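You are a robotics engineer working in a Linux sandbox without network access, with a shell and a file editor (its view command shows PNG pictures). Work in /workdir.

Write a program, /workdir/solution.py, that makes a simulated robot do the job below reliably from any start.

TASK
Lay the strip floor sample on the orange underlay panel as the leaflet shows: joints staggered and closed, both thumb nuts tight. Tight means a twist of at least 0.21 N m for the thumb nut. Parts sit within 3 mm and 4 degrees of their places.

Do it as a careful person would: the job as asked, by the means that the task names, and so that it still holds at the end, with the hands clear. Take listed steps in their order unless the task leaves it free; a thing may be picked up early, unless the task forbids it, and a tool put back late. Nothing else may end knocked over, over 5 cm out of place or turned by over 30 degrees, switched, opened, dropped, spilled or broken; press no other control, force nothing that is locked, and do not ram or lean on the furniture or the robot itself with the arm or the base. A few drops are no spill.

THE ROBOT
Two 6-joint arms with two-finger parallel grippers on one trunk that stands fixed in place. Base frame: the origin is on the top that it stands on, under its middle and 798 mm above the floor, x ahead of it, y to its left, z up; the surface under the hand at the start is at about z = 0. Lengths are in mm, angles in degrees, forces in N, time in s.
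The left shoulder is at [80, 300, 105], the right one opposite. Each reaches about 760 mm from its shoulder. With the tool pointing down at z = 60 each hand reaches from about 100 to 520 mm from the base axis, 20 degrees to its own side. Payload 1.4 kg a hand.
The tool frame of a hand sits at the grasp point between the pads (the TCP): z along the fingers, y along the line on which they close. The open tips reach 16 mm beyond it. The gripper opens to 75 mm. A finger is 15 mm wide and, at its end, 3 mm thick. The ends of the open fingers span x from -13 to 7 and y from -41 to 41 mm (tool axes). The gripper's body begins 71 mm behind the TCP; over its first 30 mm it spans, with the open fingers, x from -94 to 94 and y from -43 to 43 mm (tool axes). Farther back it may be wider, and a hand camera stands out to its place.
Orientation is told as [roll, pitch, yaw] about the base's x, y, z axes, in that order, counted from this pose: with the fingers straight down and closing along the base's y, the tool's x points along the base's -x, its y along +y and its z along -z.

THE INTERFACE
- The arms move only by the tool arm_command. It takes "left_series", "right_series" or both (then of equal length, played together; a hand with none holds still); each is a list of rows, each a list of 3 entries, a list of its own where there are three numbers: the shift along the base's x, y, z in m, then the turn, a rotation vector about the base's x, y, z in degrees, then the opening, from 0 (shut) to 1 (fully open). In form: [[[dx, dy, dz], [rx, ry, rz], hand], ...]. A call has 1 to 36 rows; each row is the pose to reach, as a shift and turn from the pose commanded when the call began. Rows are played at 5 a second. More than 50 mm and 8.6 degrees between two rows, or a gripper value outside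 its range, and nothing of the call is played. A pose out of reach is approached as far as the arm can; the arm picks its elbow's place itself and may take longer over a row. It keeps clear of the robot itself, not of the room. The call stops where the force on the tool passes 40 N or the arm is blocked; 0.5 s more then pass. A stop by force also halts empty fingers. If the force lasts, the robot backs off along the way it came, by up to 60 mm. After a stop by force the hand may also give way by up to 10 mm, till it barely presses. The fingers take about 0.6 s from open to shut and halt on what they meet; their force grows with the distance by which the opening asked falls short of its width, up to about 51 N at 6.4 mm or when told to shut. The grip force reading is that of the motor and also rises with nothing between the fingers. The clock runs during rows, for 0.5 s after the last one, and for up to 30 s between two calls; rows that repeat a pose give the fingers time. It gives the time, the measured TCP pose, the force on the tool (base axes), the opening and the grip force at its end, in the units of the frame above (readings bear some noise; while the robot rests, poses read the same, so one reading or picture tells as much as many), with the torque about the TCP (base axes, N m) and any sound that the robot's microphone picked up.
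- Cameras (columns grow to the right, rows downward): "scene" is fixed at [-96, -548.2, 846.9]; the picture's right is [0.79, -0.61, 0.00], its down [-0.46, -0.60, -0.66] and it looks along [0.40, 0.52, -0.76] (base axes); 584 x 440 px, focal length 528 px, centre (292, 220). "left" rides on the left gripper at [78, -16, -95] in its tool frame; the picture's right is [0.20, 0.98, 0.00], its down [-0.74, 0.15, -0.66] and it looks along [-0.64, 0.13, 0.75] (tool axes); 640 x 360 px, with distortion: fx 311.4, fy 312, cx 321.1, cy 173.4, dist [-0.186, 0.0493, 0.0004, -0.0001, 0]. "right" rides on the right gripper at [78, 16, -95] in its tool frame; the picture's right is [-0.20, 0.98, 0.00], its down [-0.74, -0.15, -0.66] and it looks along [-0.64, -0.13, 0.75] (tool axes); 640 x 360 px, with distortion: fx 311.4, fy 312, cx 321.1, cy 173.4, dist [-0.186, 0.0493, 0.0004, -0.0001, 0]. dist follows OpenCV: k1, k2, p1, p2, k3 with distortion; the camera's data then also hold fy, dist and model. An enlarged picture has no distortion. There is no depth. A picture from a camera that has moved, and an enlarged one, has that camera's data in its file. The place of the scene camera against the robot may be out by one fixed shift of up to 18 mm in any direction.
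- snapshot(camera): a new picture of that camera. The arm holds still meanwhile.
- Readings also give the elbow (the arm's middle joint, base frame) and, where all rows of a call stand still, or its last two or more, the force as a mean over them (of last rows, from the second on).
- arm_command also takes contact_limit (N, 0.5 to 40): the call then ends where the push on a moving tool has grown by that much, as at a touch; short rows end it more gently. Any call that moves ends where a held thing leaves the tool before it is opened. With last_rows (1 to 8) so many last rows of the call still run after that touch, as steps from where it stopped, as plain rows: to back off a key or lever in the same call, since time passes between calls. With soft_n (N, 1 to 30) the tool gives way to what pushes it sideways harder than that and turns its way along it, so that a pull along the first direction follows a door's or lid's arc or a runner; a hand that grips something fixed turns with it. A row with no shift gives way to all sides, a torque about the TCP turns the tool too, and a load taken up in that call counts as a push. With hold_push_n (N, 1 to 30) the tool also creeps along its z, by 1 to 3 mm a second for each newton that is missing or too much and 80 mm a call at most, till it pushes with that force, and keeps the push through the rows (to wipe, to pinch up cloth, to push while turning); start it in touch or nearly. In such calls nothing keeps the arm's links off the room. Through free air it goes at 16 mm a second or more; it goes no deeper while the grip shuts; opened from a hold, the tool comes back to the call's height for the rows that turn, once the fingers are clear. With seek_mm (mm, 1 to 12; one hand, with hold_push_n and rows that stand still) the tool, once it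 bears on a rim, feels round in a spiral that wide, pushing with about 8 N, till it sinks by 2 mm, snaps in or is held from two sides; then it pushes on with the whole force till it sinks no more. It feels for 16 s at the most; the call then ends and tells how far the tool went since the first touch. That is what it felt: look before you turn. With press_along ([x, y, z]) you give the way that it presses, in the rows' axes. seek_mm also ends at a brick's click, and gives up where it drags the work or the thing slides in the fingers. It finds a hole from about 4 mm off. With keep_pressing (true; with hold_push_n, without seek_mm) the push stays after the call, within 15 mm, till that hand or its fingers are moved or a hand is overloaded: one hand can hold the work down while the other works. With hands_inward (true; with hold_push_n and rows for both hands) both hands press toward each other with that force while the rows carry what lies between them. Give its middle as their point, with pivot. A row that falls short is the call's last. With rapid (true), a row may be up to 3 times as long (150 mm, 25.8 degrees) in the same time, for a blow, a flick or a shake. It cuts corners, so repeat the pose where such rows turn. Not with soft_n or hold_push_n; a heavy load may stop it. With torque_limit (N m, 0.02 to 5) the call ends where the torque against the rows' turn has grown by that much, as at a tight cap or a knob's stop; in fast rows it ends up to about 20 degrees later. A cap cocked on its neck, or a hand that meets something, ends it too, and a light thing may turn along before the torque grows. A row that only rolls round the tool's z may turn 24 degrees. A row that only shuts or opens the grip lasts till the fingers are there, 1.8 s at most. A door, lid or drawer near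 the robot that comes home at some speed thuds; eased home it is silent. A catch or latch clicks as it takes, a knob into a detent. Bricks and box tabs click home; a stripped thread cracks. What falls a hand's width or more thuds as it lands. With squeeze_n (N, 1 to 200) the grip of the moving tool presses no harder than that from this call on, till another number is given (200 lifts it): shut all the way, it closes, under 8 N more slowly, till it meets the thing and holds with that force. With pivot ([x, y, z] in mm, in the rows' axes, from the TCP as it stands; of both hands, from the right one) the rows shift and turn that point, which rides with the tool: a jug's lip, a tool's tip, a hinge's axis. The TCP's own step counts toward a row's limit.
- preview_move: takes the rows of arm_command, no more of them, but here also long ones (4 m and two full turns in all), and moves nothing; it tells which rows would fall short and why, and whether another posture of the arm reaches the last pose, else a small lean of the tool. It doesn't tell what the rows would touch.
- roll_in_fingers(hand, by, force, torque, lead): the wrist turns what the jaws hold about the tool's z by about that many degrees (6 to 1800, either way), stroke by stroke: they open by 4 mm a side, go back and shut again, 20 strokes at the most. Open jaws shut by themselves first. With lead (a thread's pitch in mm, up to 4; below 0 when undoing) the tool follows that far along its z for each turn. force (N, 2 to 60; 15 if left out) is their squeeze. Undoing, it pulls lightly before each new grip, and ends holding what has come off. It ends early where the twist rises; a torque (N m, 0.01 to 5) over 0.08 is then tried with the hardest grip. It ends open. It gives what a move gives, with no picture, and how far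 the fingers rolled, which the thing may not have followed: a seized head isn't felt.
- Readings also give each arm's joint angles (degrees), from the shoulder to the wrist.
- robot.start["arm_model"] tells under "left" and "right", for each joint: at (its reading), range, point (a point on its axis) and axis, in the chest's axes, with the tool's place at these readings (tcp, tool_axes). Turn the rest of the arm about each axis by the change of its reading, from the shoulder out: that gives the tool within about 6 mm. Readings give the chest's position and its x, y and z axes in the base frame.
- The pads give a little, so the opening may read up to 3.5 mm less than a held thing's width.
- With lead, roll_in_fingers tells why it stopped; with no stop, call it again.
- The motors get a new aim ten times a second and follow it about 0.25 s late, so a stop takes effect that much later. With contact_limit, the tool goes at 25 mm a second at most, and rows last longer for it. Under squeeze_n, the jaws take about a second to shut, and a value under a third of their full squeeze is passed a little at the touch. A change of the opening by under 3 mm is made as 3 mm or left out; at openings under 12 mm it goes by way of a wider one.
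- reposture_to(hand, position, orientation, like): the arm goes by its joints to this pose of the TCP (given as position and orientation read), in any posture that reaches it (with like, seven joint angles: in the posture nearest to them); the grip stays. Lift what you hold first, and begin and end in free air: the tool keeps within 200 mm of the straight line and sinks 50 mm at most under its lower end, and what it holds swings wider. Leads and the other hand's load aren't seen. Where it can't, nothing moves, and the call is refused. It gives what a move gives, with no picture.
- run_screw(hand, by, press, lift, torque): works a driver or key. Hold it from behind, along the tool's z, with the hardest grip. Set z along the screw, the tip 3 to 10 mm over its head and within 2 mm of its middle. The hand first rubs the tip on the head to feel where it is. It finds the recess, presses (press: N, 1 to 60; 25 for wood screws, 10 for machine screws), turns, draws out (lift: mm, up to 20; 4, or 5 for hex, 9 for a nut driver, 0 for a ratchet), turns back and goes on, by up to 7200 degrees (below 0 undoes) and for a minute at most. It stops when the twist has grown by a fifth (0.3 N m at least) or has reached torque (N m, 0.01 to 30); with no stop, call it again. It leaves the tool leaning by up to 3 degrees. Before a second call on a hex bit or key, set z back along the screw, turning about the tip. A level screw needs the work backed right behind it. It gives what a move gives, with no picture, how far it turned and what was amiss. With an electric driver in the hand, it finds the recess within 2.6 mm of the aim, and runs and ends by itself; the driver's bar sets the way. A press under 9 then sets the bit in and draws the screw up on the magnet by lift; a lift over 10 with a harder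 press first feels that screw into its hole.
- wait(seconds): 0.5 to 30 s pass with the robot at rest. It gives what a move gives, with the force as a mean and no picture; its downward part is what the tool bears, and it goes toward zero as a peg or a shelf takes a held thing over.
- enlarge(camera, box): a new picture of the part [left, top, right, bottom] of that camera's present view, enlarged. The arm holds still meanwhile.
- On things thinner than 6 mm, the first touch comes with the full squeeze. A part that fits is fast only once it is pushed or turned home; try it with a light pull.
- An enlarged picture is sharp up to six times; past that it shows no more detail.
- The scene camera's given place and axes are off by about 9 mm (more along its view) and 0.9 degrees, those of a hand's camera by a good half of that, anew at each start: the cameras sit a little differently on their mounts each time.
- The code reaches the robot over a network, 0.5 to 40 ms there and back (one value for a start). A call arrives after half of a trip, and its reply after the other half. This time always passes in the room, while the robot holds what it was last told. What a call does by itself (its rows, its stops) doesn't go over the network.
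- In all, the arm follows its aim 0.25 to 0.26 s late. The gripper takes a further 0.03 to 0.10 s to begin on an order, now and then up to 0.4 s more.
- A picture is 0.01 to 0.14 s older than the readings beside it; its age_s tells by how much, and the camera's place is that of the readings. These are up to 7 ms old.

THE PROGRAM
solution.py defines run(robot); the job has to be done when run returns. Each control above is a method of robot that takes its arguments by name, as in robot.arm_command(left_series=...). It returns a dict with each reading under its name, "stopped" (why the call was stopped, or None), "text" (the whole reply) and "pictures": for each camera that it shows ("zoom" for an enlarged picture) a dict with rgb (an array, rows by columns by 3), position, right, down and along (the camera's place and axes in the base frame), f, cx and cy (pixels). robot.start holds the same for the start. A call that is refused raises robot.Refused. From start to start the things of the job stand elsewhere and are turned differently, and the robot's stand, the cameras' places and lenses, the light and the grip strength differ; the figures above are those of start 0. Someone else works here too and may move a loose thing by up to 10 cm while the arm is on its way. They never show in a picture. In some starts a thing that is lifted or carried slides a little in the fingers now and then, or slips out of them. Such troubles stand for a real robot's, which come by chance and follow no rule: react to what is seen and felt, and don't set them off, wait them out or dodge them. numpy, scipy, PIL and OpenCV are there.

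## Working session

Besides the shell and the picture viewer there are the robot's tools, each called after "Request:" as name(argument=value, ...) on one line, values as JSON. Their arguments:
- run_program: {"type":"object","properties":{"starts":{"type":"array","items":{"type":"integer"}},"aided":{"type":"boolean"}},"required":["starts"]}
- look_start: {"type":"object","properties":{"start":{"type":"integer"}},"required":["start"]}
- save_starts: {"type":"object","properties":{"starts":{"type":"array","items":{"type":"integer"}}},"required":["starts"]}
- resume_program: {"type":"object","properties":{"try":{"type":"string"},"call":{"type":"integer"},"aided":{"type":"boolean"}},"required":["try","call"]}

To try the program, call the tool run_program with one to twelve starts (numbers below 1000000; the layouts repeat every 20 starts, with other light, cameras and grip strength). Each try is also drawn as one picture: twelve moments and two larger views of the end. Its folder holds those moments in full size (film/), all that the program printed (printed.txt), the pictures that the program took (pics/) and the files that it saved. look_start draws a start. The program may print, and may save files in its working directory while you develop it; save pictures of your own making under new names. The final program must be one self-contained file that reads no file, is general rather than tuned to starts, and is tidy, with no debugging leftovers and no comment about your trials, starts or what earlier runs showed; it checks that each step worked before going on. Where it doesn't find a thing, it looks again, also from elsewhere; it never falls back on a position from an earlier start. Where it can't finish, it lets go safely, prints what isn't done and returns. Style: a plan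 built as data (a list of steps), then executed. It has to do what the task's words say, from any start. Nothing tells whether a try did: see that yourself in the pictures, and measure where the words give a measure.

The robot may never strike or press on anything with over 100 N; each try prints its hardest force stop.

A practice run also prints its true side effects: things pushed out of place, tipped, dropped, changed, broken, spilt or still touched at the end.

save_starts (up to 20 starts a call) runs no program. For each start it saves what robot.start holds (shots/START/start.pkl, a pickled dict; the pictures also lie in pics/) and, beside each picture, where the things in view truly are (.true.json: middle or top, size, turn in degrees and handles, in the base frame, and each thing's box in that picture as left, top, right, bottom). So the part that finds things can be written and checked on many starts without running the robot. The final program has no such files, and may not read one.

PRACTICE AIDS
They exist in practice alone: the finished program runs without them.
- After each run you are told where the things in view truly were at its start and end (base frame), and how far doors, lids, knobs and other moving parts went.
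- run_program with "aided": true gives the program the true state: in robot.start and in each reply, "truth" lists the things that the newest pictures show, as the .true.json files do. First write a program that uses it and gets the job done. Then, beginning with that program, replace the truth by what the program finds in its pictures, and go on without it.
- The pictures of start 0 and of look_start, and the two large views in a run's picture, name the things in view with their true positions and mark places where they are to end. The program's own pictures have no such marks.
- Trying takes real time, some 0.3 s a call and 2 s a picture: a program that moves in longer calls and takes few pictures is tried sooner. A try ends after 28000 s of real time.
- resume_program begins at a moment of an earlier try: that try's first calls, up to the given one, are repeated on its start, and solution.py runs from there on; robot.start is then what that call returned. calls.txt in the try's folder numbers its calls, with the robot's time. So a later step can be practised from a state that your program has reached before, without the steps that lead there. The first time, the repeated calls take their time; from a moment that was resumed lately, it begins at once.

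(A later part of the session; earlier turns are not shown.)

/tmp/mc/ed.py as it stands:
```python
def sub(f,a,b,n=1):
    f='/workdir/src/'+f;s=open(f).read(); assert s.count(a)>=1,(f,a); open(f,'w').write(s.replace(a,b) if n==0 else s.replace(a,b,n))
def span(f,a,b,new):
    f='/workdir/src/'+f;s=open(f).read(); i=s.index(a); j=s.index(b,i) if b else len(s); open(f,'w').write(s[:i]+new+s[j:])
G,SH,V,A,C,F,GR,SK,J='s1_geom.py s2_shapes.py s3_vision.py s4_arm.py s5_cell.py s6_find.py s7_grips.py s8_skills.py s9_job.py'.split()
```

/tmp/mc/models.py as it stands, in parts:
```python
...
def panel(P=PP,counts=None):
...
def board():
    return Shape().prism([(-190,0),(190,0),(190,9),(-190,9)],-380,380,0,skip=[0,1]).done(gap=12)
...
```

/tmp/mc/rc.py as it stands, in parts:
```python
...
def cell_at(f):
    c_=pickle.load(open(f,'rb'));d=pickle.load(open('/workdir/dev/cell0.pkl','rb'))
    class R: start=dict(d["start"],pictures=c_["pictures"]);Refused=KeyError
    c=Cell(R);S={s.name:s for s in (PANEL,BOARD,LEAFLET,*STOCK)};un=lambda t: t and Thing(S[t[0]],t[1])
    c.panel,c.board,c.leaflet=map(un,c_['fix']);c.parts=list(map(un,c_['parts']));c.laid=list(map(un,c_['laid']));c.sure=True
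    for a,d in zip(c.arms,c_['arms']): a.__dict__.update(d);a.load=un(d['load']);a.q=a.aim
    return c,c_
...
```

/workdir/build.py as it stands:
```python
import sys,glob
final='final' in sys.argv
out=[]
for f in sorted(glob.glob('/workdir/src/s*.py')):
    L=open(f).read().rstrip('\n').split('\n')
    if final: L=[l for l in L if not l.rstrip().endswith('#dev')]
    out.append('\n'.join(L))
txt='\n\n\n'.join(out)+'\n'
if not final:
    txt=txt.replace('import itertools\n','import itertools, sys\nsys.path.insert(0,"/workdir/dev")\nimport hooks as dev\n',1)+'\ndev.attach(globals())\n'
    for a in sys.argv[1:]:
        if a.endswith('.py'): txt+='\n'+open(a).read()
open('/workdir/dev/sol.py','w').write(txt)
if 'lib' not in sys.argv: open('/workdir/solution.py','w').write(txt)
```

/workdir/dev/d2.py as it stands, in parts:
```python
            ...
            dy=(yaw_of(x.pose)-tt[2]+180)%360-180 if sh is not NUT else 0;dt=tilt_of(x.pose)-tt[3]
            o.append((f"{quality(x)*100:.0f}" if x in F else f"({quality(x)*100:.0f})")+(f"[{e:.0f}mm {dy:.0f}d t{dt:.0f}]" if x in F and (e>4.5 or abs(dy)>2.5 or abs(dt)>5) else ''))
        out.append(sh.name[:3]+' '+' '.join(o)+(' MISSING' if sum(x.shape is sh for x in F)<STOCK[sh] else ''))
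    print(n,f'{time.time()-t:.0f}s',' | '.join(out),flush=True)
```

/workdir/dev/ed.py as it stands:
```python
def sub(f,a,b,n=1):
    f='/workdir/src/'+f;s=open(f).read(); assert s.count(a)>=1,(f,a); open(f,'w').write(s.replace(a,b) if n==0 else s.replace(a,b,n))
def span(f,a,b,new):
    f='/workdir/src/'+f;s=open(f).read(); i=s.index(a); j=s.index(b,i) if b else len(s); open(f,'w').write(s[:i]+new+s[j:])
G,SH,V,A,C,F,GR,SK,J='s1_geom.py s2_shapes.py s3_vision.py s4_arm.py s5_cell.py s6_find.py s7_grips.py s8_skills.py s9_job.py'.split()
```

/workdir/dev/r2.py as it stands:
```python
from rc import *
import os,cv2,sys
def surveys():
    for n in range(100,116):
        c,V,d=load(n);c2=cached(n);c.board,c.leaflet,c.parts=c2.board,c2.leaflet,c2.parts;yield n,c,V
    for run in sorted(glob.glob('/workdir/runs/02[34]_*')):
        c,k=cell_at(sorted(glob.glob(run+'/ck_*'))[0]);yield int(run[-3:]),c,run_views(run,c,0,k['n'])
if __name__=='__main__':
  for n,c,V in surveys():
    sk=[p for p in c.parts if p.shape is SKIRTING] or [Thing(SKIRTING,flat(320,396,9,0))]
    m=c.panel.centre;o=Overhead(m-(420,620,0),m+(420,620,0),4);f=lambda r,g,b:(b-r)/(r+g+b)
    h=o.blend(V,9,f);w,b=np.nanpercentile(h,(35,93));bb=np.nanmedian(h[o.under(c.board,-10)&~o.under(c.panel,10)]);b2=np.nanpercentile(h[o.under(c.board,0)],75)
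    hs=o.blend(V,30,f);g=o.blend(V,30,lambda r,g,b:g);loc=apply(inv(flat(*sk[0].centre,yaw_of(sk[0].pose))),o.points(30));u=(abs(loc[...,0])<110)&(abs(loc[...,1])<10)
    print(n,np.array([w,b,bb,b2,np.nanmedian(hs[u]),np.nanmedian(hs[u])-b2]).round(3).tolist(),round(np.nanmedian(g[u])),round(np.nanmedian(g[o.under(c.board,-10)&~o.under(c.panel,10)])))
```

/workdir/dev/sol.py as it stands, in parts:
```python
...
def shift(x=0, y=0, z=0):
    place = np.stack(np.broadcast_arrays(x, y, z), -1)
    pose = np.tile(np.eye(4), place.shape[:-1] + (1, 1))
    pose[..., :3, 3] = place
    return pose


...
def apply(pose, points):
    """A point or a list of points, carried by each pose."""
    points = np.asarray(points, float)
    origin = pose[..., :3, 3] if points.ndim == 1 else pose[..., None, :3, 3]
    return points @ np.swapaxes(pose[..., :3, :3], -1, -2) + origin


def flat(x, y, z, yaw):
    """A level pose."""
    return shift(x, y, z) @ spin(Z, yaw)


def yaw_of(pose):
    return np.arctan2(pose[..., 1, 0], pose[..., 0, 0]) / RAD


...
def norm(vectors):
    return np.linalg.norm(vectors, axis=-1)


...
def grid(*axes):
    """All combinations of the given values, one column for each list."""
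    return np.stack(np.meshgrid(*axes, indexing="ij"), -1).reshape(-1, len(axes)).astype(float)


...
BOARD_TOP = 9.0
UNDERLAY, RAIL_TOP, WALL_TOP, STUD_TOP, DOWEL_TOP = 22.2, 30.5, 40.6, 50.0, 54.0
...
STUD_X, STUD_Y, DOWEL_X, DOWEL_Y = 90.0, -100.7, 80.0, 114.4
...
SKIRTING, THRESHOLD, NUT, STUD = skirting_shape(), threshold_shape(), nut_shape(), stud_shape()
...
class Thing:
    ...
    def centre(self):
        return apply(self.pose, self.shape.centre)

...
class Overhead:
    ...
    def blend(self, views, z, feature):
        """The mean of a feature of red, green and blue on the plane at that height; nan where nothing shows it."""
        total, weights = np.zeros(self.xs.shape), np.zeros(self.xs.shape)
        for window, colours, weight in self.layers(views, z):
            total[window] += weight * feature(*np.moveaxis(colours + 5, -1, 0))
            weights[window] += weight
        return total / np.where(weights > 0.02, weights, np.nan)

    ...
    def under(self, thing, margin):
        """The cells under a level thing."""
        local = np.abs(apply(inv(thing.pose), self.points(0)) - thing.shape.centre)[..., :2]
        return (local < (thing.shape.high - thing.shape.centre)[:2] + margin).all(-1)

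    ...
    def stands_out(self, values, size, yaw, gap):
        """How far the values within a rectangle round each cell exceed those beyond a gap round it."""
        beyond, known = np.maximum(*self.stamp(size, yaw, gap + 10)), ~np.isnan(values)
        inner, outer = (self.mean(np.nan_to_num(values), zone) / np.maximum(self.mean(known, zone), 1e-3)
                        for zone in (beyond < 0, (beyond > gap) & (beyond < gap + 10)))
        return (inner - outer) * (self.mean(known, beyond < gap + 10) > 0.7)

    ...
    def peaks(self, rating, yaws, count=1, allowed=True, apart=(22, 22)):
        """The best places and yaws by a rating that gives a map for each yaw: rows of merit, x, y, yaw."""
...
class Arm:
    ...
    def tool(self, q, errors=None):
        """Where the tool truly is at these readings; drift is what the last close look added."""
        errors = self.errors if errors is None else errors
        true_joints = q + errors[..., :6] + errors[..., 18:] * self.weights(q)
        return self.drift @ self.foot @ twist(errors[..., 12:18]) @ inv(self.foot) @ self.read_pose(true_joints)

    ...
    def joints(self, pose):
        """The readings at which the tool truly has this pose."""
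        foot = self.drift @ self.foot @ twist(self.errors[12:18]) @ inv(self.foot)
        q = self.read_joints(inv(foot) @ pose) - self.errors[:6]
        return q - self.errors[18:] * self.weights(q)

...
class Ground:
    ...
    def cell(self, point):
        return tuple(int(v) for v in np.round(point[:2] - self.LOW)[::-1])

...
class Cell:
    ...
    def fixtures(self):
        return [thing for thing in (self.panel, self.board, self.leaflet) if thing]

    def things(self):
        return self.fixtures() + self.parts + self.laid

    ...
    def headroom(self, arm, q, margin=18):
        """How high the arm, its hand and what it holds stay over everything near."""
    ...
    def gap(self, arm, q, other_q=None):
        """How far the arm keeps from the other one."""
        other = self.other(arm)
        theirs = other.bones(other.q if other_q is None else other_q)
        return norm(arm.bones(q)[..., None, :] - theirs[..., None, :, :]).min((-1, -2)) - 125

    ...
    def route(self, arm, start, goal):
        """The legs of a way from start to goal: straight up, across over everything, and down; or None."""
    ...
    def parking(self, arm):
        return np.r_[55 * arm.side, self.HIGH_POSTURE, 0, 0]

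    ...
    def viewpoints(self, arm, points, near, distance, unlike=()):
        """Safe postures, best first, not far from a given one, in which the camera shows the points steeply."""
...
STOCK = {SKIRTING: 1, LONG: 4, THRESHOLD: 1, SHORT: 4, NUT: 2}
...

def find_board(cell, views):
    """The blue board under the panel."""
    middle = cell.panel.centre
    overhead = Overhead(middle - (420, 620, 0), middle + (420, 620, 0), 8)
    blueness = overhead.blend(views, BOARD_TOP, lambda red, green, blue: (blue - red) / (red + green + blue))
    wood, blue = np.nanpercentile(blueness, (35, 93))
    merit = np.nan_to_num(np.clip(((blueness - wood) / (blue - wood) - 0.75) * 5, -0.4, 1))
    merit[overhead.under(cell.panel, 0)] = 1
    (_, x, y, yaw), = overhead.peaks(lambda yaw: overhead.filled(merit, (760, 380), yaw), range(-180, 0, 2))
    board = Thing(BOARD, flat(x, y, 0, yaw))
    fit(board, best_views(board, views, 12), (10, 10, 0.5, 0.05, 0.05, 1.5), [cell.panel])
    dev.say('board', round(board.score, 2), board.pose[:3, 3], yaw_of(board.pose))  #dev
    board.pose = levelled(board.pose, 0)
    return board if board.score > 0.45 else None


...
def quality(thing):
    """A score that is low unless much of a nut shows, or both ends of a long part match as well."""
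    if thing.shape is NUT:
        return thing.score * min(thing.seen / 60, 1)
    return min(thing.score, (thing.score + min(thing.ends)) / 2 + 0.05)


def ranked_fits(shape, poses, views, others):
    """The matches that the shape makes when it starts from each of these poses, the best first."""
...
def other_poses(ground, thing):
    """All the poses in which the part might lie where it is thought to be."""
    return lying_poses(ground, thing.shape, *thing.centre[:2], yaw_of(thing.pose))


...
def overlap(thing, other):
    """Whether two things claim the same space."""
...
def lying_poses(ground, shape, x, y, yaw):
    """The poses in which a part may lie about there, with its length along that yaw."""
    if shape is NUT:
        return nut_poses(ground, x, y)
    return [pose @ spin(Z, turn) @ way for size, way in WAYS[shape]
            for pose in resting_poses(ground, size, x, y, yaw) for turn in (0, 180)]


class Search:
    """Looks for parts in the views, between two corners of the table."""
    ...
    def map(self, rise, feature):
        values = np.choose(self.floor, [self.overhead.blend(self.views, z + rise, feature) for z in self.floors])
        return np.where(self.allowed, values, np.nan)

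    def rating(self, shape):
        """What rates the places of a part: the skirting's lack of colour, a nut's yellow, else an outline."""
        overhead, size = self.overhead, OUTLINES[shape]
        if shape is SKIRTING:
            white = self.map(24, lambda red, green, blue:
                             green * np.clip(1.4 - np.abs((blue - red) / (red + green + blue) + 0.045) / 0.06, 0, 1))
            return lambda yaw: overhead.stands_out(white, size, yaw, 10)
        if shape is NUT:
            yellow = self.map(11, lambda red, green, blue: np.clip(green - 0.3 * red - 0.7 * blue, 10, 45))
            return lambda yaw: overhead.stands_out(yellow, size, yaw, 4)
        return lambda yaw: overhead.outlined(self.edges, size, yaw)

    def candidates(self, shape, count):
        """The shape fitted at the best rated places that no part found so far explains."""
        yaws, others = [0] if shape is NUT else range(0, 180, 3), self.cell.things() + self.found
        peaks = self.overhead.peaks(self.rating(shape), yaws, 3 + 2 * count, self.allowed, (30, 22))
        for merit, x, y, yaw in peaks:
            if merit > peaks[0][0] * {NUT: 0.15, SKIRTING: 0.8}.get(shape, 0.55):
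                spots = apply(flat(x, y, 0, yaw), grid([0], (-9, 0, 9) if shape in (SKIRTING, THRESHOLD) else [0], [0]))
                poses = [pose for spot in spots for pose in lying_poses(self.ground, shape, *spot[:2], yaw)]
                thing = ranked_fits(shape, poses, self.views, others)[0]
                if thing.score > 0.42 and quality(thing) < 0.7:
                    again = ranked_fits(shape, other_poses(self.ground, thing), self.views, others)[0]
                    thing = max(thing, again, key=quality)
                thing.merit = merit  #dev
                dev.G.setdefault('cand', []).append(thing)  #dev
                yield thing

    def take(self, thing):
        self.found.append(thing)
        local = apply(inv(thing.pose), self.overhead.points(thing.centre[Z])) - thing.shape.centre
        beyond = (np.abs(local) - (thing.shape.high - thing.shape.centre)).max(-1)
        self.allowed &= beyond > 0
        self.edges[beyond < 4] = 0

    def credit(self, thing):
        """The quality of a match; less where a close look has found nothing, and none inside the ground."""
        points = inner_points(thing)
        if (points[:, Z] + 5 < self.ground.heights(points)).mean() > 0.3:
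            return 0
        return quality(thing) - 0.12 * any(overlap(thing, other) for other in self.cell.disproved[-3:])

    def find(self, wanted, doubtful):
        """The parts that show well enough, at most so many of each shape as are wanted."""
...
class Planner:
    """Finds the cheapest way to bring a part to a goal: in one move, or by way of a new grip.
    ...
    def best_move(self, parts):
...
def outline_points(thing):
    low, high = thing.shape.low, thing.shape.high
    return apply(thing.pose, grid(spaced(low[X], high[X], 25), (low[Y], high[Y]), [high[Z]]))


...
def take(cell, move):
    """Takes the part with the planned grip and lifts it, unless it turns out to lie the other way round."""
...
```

```bash
cd /workdir; export OMP_NUM_THREADS=1 OPENBLAS_NUM_THREADS=1; python3 build.py lib; cd dev; cat data.py; time python3 r2.py
```

```text
import pickle,glob,json,numpy as np,sol,re
from sol import *
from mont import mont
def load(run):
    if isinstance(run,int): run=sorted(glob.glob(f'/workdir/runs/*_start{run}/survey.pkl'))[-1]
    d=pickle.load(open(run,'rb'))
    class R: start=d['start'];Refused=KeyError
    c=Cell(R);c.panel=Thing(PANEL,d['panel'])
    for a,e in zip(c.arms,d['errors']): a.errors=e
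    V=[]
    for v in d['views']:
        a=c.arms[v['arm']=='right'];w=View(v['pic'],a.camera(v['q']));w.arm,w.q=a,v['q'];w.cover(a.blinds(),2);V.append(w)
    return c,V,d
AB={'long floor strip':LONG,'short floor strip':SHORT,'skirting board':SKIRTING,'threshold bar':THRESHOLD,'thumb nut':NUT,'blue work board':BOARD,'strip floor leaflet':LEAFLET}
def truth(n,panel):
    T={}
    for c in ['scene','left','right']:
        for t in json.load(open(f'/workdir/shots/{n%20}/pics/000_{c}.true.json'))['things']: T[t['name'],tuple(t['centre'])]=t
    p=[t for t in T.values() if t['name']=='underlay panel'][0]
    G=levelled(panel,0)@inv(flat(p['centre'][0],p['centre'][1],0,p['yaw']))
    return [(AB[t['name']],apply(G,t['centre']),t['yaw']+yaw_of(G),t['tilt']) for t in T.values() if t['name'] in AB]
def crops(things,views,n=4,size=200,scale=2,others=()):
    ims=[]
    for v in best_views(things[0],views,n):
        px=v.pixels(things[0].corners);cx=(px.min(0)+px.max(0))/2;r=max((px.max(0)-px.min(0)).max()/2+10,30);s=size*scale/2/r
        im=dev.draw(v,things,s,others=others)
        M=np.float32([[1,0,size*scale/2-cx[0]*s],[0,1,size*scale/2-cx[1]*s]]);ims.append(cv2.warpAffine(im,M,(size*scale,)*2))
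    return ims+[np.zeros((size*scale,size*scale,3),np.uint8)]*(n-len(ims))
def cached(n):
    d=pickle.load(open(f'/workdir/dev/cell{n%20}.pkl','rb'))
    class R: start=d['start'];Refused=KeyError
    c=Cell(R);S={s.name:s for s in (PANEL,BOARD,LEAFLET,*STOCK)};T=[Thing(S[a],p) for a,p in d['things']]
    c.panel,c.board,c.leaflet=T[:3];c.parts=T[3:]
    for a,e in zip(c.arms,d['errors']): a.errors=e
    return c
100 [-0.25, 0.094, 0.083, 0.092, -0.009, -0.101] 183 103
101 [-0.297, 0.052, 0.04, 0.05, -0.045, -0.095] 206 110
102 [-0.288, 0.041, 0.002, 0.037, -0.049, -0.086] 196 110
103 [-0.288, 0.05, 0.016, 0.047, -0.035, -0.083] 216 130
104 [-0.313, 0.042, 0.033, 0.041, -0.079, -0.119] 135 94
105 [-0.275, 0.067, 0.046, 0.064, -0.043, -0.107] 162 115
106 [-0.289, 0.055, 0.041, 0.054, -0.049, -0.102] 193 118
107 [-0.294, 0.05, 0.03, 0.048, -0.046, -0.094] 179 104
108 [-0.264, 0.084, 0.076, 0.082, -0.003, -0.085] 246 126
109 [-0.289, 0.055, 0.038, 0.053, -0.047, -0.1] 220 105
110 [-0.284, 0.053, 0.008, 0.05, -0.08, -0.13] 112 105
111 [-0.29, 0.052, 0.042, 0.051, -0.067, -0.117] 123 112
112 [-0.281, 0.058, 0.042, 0.056, -0.039, -0.095] 204 120
113 [-0.302, 0.043, 0.031, 0.041, -0.067, -0.107] 159 104
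114 [-0.277, 0.067, 0.036, 0.065, -0.028, -0.093] 235 108
115 [-0.291, 0.058, 0.026, 0.056, -0.058, -0.114] 190 109
209 [-0.277, 0.066, 0.052, 0.064, -0.016, -0.081] 232 97
214 [-0.324, 0.022, -0.01, 0.021, -0.014, -0.035] 257 112
216 [-0.265, 0.078, 0.058, 0.076, -0.026, -0.102] 202 107
217 [-0.279, 0.07, 0.056, 0.069, -0.047, -0.116] 163 109
218 [-0.252, 0.097, 0.086, 0.097, -0.031, -0.128] 149 99
219 [-0.276, 0.067, 0.058, 0.065, -0.043, -0.108] 151 118
219 [-0.275, 0.067, 0.057, 0.066, -0.041, -0.107] 148 116
300 [-0.217, 0.119, 0.11, 0.118, 0.024, -0.094] 149 106
301 [-0.28, 0.07, 0.059, 0.069, -0.045, -0.114] 170 126
302 [-0.291, 0.049, 0.015, 0.048, -0.05, -0.097] 187 120
303 [-0.289, 0.062, 0.028, 0.057, -0.051, -0.108] 197 105
304 [-0.295, 0.053, 0.048, 0.053, -0.055, -0.107] 163 108
305 [-0.31, 0.05, 0.019, 0.048, -0.079, -0.127] 120 89
306 [-0.283, 0.059, 0.047, 0.058, -0.034, -0.092] 155 113
307 [-0.288, 0.054, 0.028, 0.049, -0.053, -0.102] 214 120
308 [-0.323, 0.029, 0.018, 0.028, -0.029, -0.057] 241 102
310 [-0.299, 0.041, 0.004, 0.039, -0.086, -0.125] 127 98
312 [-0.298, 0.047, 0.037, 0.046, -0.047, -0.093] 208 104
real	0m25.184s
user	0m23.400s
sys	0m0.629s
```

```bash
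cd /workdir; export OMP_NUM_THREADS=1 OPENBLAS_NUM_THREADS=1; cat > /tmp/e1.py <<'E'
import sys; sys.path.insert(0,'/workdir/dev')
from ed import *
sub(F,'''            white = self.map(24, lambda red, green, blue:
                             green * np.clip(1.4 - np.abs((blue - red) / (red + green + blue) + 0.045) / 0.06, 0, 1))
            return lambda yaw: overhead.stands_out(white, size, yaw, 10)
''','''            board = overhead.blend(self.views, BOARD_TOP, blueness)[overhead.under(self.cell.board, 0)]
            grey = np.nanpercentile(board, 75) - 0.1
            white = self.map(24, lambda red, green, blue: green * np.clip(np.maximum(
                1.4 - np.abs(blueness(red, green, blue) - grey) / 0.06, (blue - 215) / 20), 0, 1))
            return lambda yaw: overhead.stands_out(white, size, yaw, 10)
''')
sub(F,'''def find_board(cell, views):''','''def blueness(red, green, blue):
    return (blue - red) / (red + green + blue)


def find_board(cell, views):''')
sub(F,'''    blueness = overhead.blend(views, BOARD_TOP, lambda red, green, blue: (blue - red) / (red + green + blue))
    wood, blue = np.nanpercentile(blueness, (35, 93))
    merit = np.nan_to_num(np.clip(((blueness - wood) / (blue - wood) - 0.75) * 5, -0.4, 1))
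''','''    hue = overhead.blend(views, BOARD_TOP, blueness)
    wood, blue = np.nanpercentile(hue, (35, 93))
    merit = np.nan_to_num(np.clip(((hue - wood) / (blue - wood) - 0.75) * 5, -0.4, 1))
''')
span(F,'    def candidates(self','    def take(self','''    def candidates(self, shape, count):
        """The shape fitted at the best rated places, down to a share of the merit of the best that matches."""
        yaws, others = [0] if shape is NUT else range(0, 180, 3), self.cell.things() + self.found
        number, apart, share = {NUT: (3 + 2 * count, 30, 0.15), SKIRTING: (10, 70, 0.8)}.get(
            shape, (3 + 2 * count, 30, 0.55))
        least = 0
        for merit, x, y, yaw in self.overhead.peaks(self.rating(shape), yaws, number, self.allowed, (apart, 22)):
            if merit > least:
                spots = grid([0], (-9, 0, 9) if shape in (SKIRTING, THRESHOLD) else [0], [0])
                poses = [pose for spot in apply(flat(x, y, 0, yaw), spots)
                         for pose in lying_poses(self.ground, shape, *spot[:2], yaw)]
                thing = ranked_fits(shape, poses, self.views, others)[0]
                if thing.score > 0.42 and quality(thing) < 0.7:
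                    again = ranked_fits(shape, other_poses(self.ground, thing), self.views, others)[0]
                    thing = max(thing, again, key=quality)
                least = max(least, merit * share * (self.credit(thing) > 0.6))
                thing.merit = merit  #dev
                dev.G.setdefault('cand', []).append(thing)  #dev
                yield thing

''')
E
python3 /tmp/e1.py; python3 build.py lib; cat > dev/r4.py <<'E'
# finding regression on all recorded surveys
from r2 import *
import time
dev.say=lambda *a:0
os.chdir('/tmp')
part=int(sys.argv[1])
for i,(n,c,V) in enumerate(surveys()):
    if i%2!=part: continue
    t=time.time();old=c.parts;c.parts=[];m=c.board.centre;dev.G['cand']=[]
    F=Search(c,V,np.array([0,m[1]-600,0]),m+(370,600,0),False).find(STOCK if '-a' in sys.argv else {SKIRTING:1},[]);C=dev.G['cand']
    out=[]
    for sh in STOCK if '-a' in sys.argv else [SKIRTING]:
        o=[]
        for x in [x for x in F if x.shape is sh]+sorted([x for x in C if x.shape is sh and not any(overlap(x,f) for f in F)],key=lambda x:-quality(x))[:1]:
            e=min([norm(y.centre-x.centre) for y in old if y.shape is sh]+[999])
            o.append((f"{quality(x)*100:.0f}" if x in F else f"({quality(x)*100:.0f})")+(f"[{e:.0f}mm]" if x in F and e>3 else '')+(f' m{x.merit:.0f}' if sh is SKIRTING else ''))
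        out.append(sh.name[:3]+' '+' '.join(o)+(' MISSING' if sum(x.shape is sh for x in F)<STOCK[sh] else ''))
    print(n,f'{time.time()-t:.0f}s',len(C),' | '.join(out),flush=True)
E
cd dev; (python3 r4.py 0 > /tmp/a.txt 2>&1 & python3 r4.py 1 > /tmp/b.txt 2>&1; wait); cat /tmp/a.txt /tmp/b.txt | sort -n
```

```text
100 7s 1 ski 79 m146
101 7s 1 ski 76 m181
102 8s 1 ski 71 m152
103 8s 1 ski 68 m160
104 7s 1 ski 78 m120
105 7s 1 ski 82 m132
106 7s 1 ski 74 m165
107 7s 1 ski 74 m139
108 7s 1 ski 76 m192
109 7s 1 ski 78 m196
110 7s 1 ski 75 m107
111 7s 1 ski 71 m133
112 6s 1 ski 70 m152
113 6s 1 ski 61 m143
114 7s 1 ski 80 m215
115 6s 1 ski 75 m134
209 7s 1 ski 82 m210
214 7s 1 ski 76 m227
216 8s 1 ski 72 m162
217 8s 1 ski 80 m138
218 7s 1 ski 81 m111
219 7s 1 ski 75 m114
219 8s 1 ski 72 m121
300 9s 1 ski 70[999mm] m135
301 7s 1 ski 77 m131
302 8s 1 ski 69 m148
303 7s 1 ski 61 m129
304 8s 1 ski 77 m139
305 7s 1 ski 79 m92
306 8s 1 ski 78 m138
307 7s 1 ski 73 m154
308 8s 1 ski 66 m183
310 8s 1 ski 73 m110
312 7s 1 ski 66 m152
```

```bash
cd /workdir; ls runs/024_start312/ck*; dev/lg 312 '   (glide|settle)' | sed -n '/STEP left thumb/,$p' | head -40
```

```text
runs/024_start312/ck_0064.pkl
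runs/024_start312/ck_0098.pkl
runs/024_start312/ck_0135.pkl
runs/024_start312/ck_0163.pkl
runs/024_start312/ck_0202.pkl
runs/024_start312/ck_0238.pkl
runs/024_start312/ck_0298.pkl
runs/024_start312/ck_0349.pkl
runs/024_start312/ck_0396.pkl
runs/024_start312/ck_0488.pkl
runs/024_start312/ck_0537.pkl
runs/024_start312/ck_0883.pkl
STEP left thumb nut
move thumb nut left 14.4 True [-2.07 -0.55 20.88 2.36 -17.9 14.88]
[110] inspect thumb nut s0.62 e[0.33 0.33] n98 [2.83 -0.45 -1.36 -3.84 -4.04 -0.14] [0.66 0.67] t 1075.4
move thumb nut left 14.3 True [-1.06 -0.28 20.61 1.57 -11.93 14.95]
[111] last thumb nut s0.84 e[0.33 0.33] n53 [0.82 -1. 0.49 0.54 -0.07 0.04] 0.84 t 1080.5
width 28.1 53.6
[112] held thumb nut s0.88 e[0.33 0.33] n32 [-0.52 -0.4 0.17 0.86 0.19 -0. ] t 1097.1
move thumb nut right 12.6 False [4.9 1.31 20.56 -51.17 -6.74 -157.5 ]
[113] inspect thumb nut s0.69 e[0.33 0.33] n93 [0.63 -2.05 1.95 0.34 -1.28 -0.09] [0.61 0.61] t 1125.4
move thumb nut right 12.5 False [4.9 1.31 20.56 -51.17 -6.74 -157.5 ]
[114] last thumb nut s0.84 e[0.33 0.33] n51 [0.39 0.52 -1.48 -0.03 0.46 -0.05] 0.84 t 1131.2
width 28.1 53.9
sighting 1.09 [-0. 25. 25.]
[115] stud stud s0.82 e[0.33 0.51] n30 [-1.5 -1.41 0.13 -0. 0. -0. ] t 1146.4
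[116] held thumb nut s0.87 e[0.33 0.33] n37 [-1.66 -0.58 -1.34 0.02 0.65 0. ] t 1146.4
TRUE thumb nut [-88.3 -100.6 59. ] 37.0 1 panel [454.0, 5.0] 89.0
TRUE thumb nut [-87.2 -101.5 57. ] 37.0 1 panel [454.0, 5.0] 89.0
first turn 75.0 [27. 49. 48. 60. -23. 43.] [-4.4, -3.0, -1.2] [-0.84 1.1 -0.07 0.69 0.07 -74.72]
TRUE thumb nut [-89.2 -102.6 57. ] -38.0 1 panel [454.0, 5.0] 89.0
sighting 1.08 [-0. 25. 25.]
[117] stud stud s0.79 e[0.33 0.42] n31 [-0.85 1.21 0.15 -0. 0. 0. ] t 1181.9
[118] held thumb nut s0.90 e[0.33 0.33] n37 [-0.53 -0.01 -0.69 -0.22 0.77 -0. ] t 1181.9
TRUE thumb nut [-89.2 -101.6 60. ] 37.0 1 panel [454.0, 5.0] 89.0
TRUE thumb nut [-90.3 -99.6 55. ] 37.0 0 panel [455.0, 5.0] 89.0
first turn 75.0 [27. 50. 46. 62. -22. 44.] [-4.5, -3.1, -1.3] [1.65 0.5 -2.29 0.33 -0.46 -74.95]
TRUE thumb nut [-90.3 -99.6 55. ] -38.0 0 panel [455.0, 5.0] 89.0
strokes right 45 [-4.39 2.53 22.06 -9.42 -35.16 -29. ]
[119] nut thumb nut s0.92 e[0.33 0.33] n56 [-1.05 0.74 -0.35 -0.11 -0.1 -0. ] 47.6 t 1224.8
stroke 0 44.6 [0.09, 0.06, 0.04] 28.5 None
stroke 1 44.7 [0.11, 0.0, 0.08] 28.5 None
[120] nut thumb nut s0.92 e[0.33 0.33] n58 [-0.72 0.02 -0.06 -0.04 -0.09 0. ] 47.3 t 1242.5
stroke 2 44.4 [0.06, -0.07, 0.06] 28.5 None
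stroke 3 44.4 [0.08, -0.04, 0.01] 28.5 None
[121] nut thumb nut s0.93 e[0.33 0.33] n55 [-0.29 -0.28 -0.19 -0.05 -0.04 -0. ] 46.8 t 1260.0
stroke 4 44.3 [0.02, -0.1, 0.08] 28.5 None
stroke 5 44.5 [0.06, -0.09, 0.04] 28.5 None
[122] nut thumb nut s0.94 e[0.33 0.33] n58 [0.15 -0.1 0.06 -0.02 -0.08 0. ] 46.5 t 1277.4
stroke 6 44.5 [0.13, 0.0, 0.05] 28.5 None
stroke 7 44.6 [0.22, -0.08, 0.03] 28.5 None
[123] nut thumb nut s0.93 e[0.33 0.33] n58 [-0.04 0.02 0.14 -0.03 -0.07 0. ] 46.4 t 1295.0
```

```bash
cd /workdir; export OMP_NUM_THREADS=1 OPENBLAS_NUM_THREADS=1; dev/lg 312 '   (glide|settle)|stroke|.*\] nut' | sed -n '/STEP right thumb/,$p' | head -20; cat > dev/r5.py <<'E'
from rc import *
c,k=cell_at('/workdir/runs/024_start312/ck_0883.pkl')
import os;os.chdir('/tmp')
p=c.parts[0];print(p.centre,[ (t.shape.name,t.centre.round()) for t in c.fixtures()],yaw_of(c.panel.pose))
a=c.arms[0]
for x in c.arms: x.q=x.aim=c.parking(x)
pl=Planner(c,NUT,c.panel.pose@shift(STUD_X,STUD_Y,STUD_TOP));m=pl.best_move([p]);print(m.cost,m.arm.name,m.staged)
near=a.joints(p.pose@m.grip);print(near)
for t in range(3):
    Q=c.viewpoints(a,outline_points(p),near,140+p.shape.radius*.8);print(len(Q))
    for q in Q[:8]:
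        print(q.round(),a.tool(q)[:3,3].round(),c.headroom(a,q).round(),c.gap(a,q).round(),c.route(a,a.q,q) is not None)
E
cd dev; python3 r5.py
```

```text
STEP right thumb nut
move thumb nut right 22.8 True [8.68 0. 21.72 0. 54. 0. ]
[144] inspect thumb nut s0.68 e[0.33 0.33] n117 [0.81 4.23 3.64 1.22 9.51 -0.89] [0.75 0.75 0.73 0.53 0.51] t 1658.9
move thumb nut right 17.6 True [4.39 2.53 23.06 -46.66 -12.5 -143.59]
[145] last thumb nut s0.87 e[0.33 0.33] n56 [-0.62 -0.46 0.71 -0.41 -0.6 -0.16] 0.87 t 1666.0
width 28.1 53.8
[146] held thumb nut s0.90 e[0.33 0.33] n41 [1.57 0.45 -0.92 0.03 0.07 -0. ] t 1684.5
move thumb nut left 10.0 False [5.15 2.97 20.07 -54.23 -14.53 -141.29]
TROUBLE right thumb nut the left camera can't get a view
[147] refind panel s0.71 e[0.63 0.78] n664 [-2.24 -2.43 1.11 0.02 -0.08 0.52] t 1745.6
move thumb nut left 11.0 False [4.21 4.21 20.07 -48.97 -20.28 -127.56]
TROUBLE right thumb nut the left camera can't get a view
[148] refind panel s0.73 e[0.66 0.83] n903 [0.7 -0.43 0.62 0.04 0.04 0.05] t 1786.2
move thumb nut left 12.7 False [4.21 4.21 20.07 -48.97 -20.28 -127.56]
TROUBLE right thumb nut the left camera can't get a view
[149] refind panel s0.73 e[0.63 0.84] n990 [-0.37 0.04 1.44 -0.13 -0.11 0.05] t 1826.0
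move thumb nut left 14.0 False [4.39 2.53 20.56 -46.66 -12.5 -143.59]
TROUBLE right thumb nut the left camera can't get a view
[150] refind panel s0.70 e[0.63 0.8 ] n895 [0.95 -0.65 -0.31 -0.01 -0.26 0.16] t 1866.0
move thumb nut left 12.5 False [-5.75 -1.54 20.07 5.5 -41.76 14.32]
[ 560.92 -361.89    5.92] [('panel', array([457.,  25.,  36.])), ('board', array([392.,  19.,   4.])), ('leaflet', array([685.,  81., 132.]))] 91.62258316128157
22.761656785775095 right True
[996.09 998.42 999.13 995.93 999.08 999.27]
2
[ -51.   59.   60.  -10.   -8. -108.] [ 491. -268.   91.] 29.0 214.0 True
[-60.  69.  33.   9.   9. 102.] [ 519. -276.  113.] 55.0 205.0 True
1
[ -49.   70.   32.   14.  -15. -102.] [ 502. -273.   87.] 35.0 232.0 True
2
[ -51.   71.   31.   12.    1. -113.] [ 526. -281.   97.] 42.0 230.0 True
[-53.  72.  35.  -5.  -6. -96.] [ 490. -318.   98.] 34.0 197.0 True
```

```bash
cd /workdir; export OMP_NUM_THREADS=1 OPENBLAS_NUM_THREADS=1; sed -i 's/^a=c.arms\[0\]/a=c.arms[0];p.pose=flat(284,-11,9,0)/' dev/r5.py; cd dev; python3 r5.py
```

```text
[ 560.92 -361.89    5.92] [('panel', array([457.,  25.,  36.])), ('board', array([392.,  19.,   4.])), ('leaflet', array([685.,  81., 132.]))] 91.62258316128157
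10.180893694885075 left False
[-65.91  15.23 109.96  33.21  30.8  -57.86]
0
1
[-49.   5. 109.  57.  -4. -99.] [247.  32.  83.] 35.0 212.0 True
0
```

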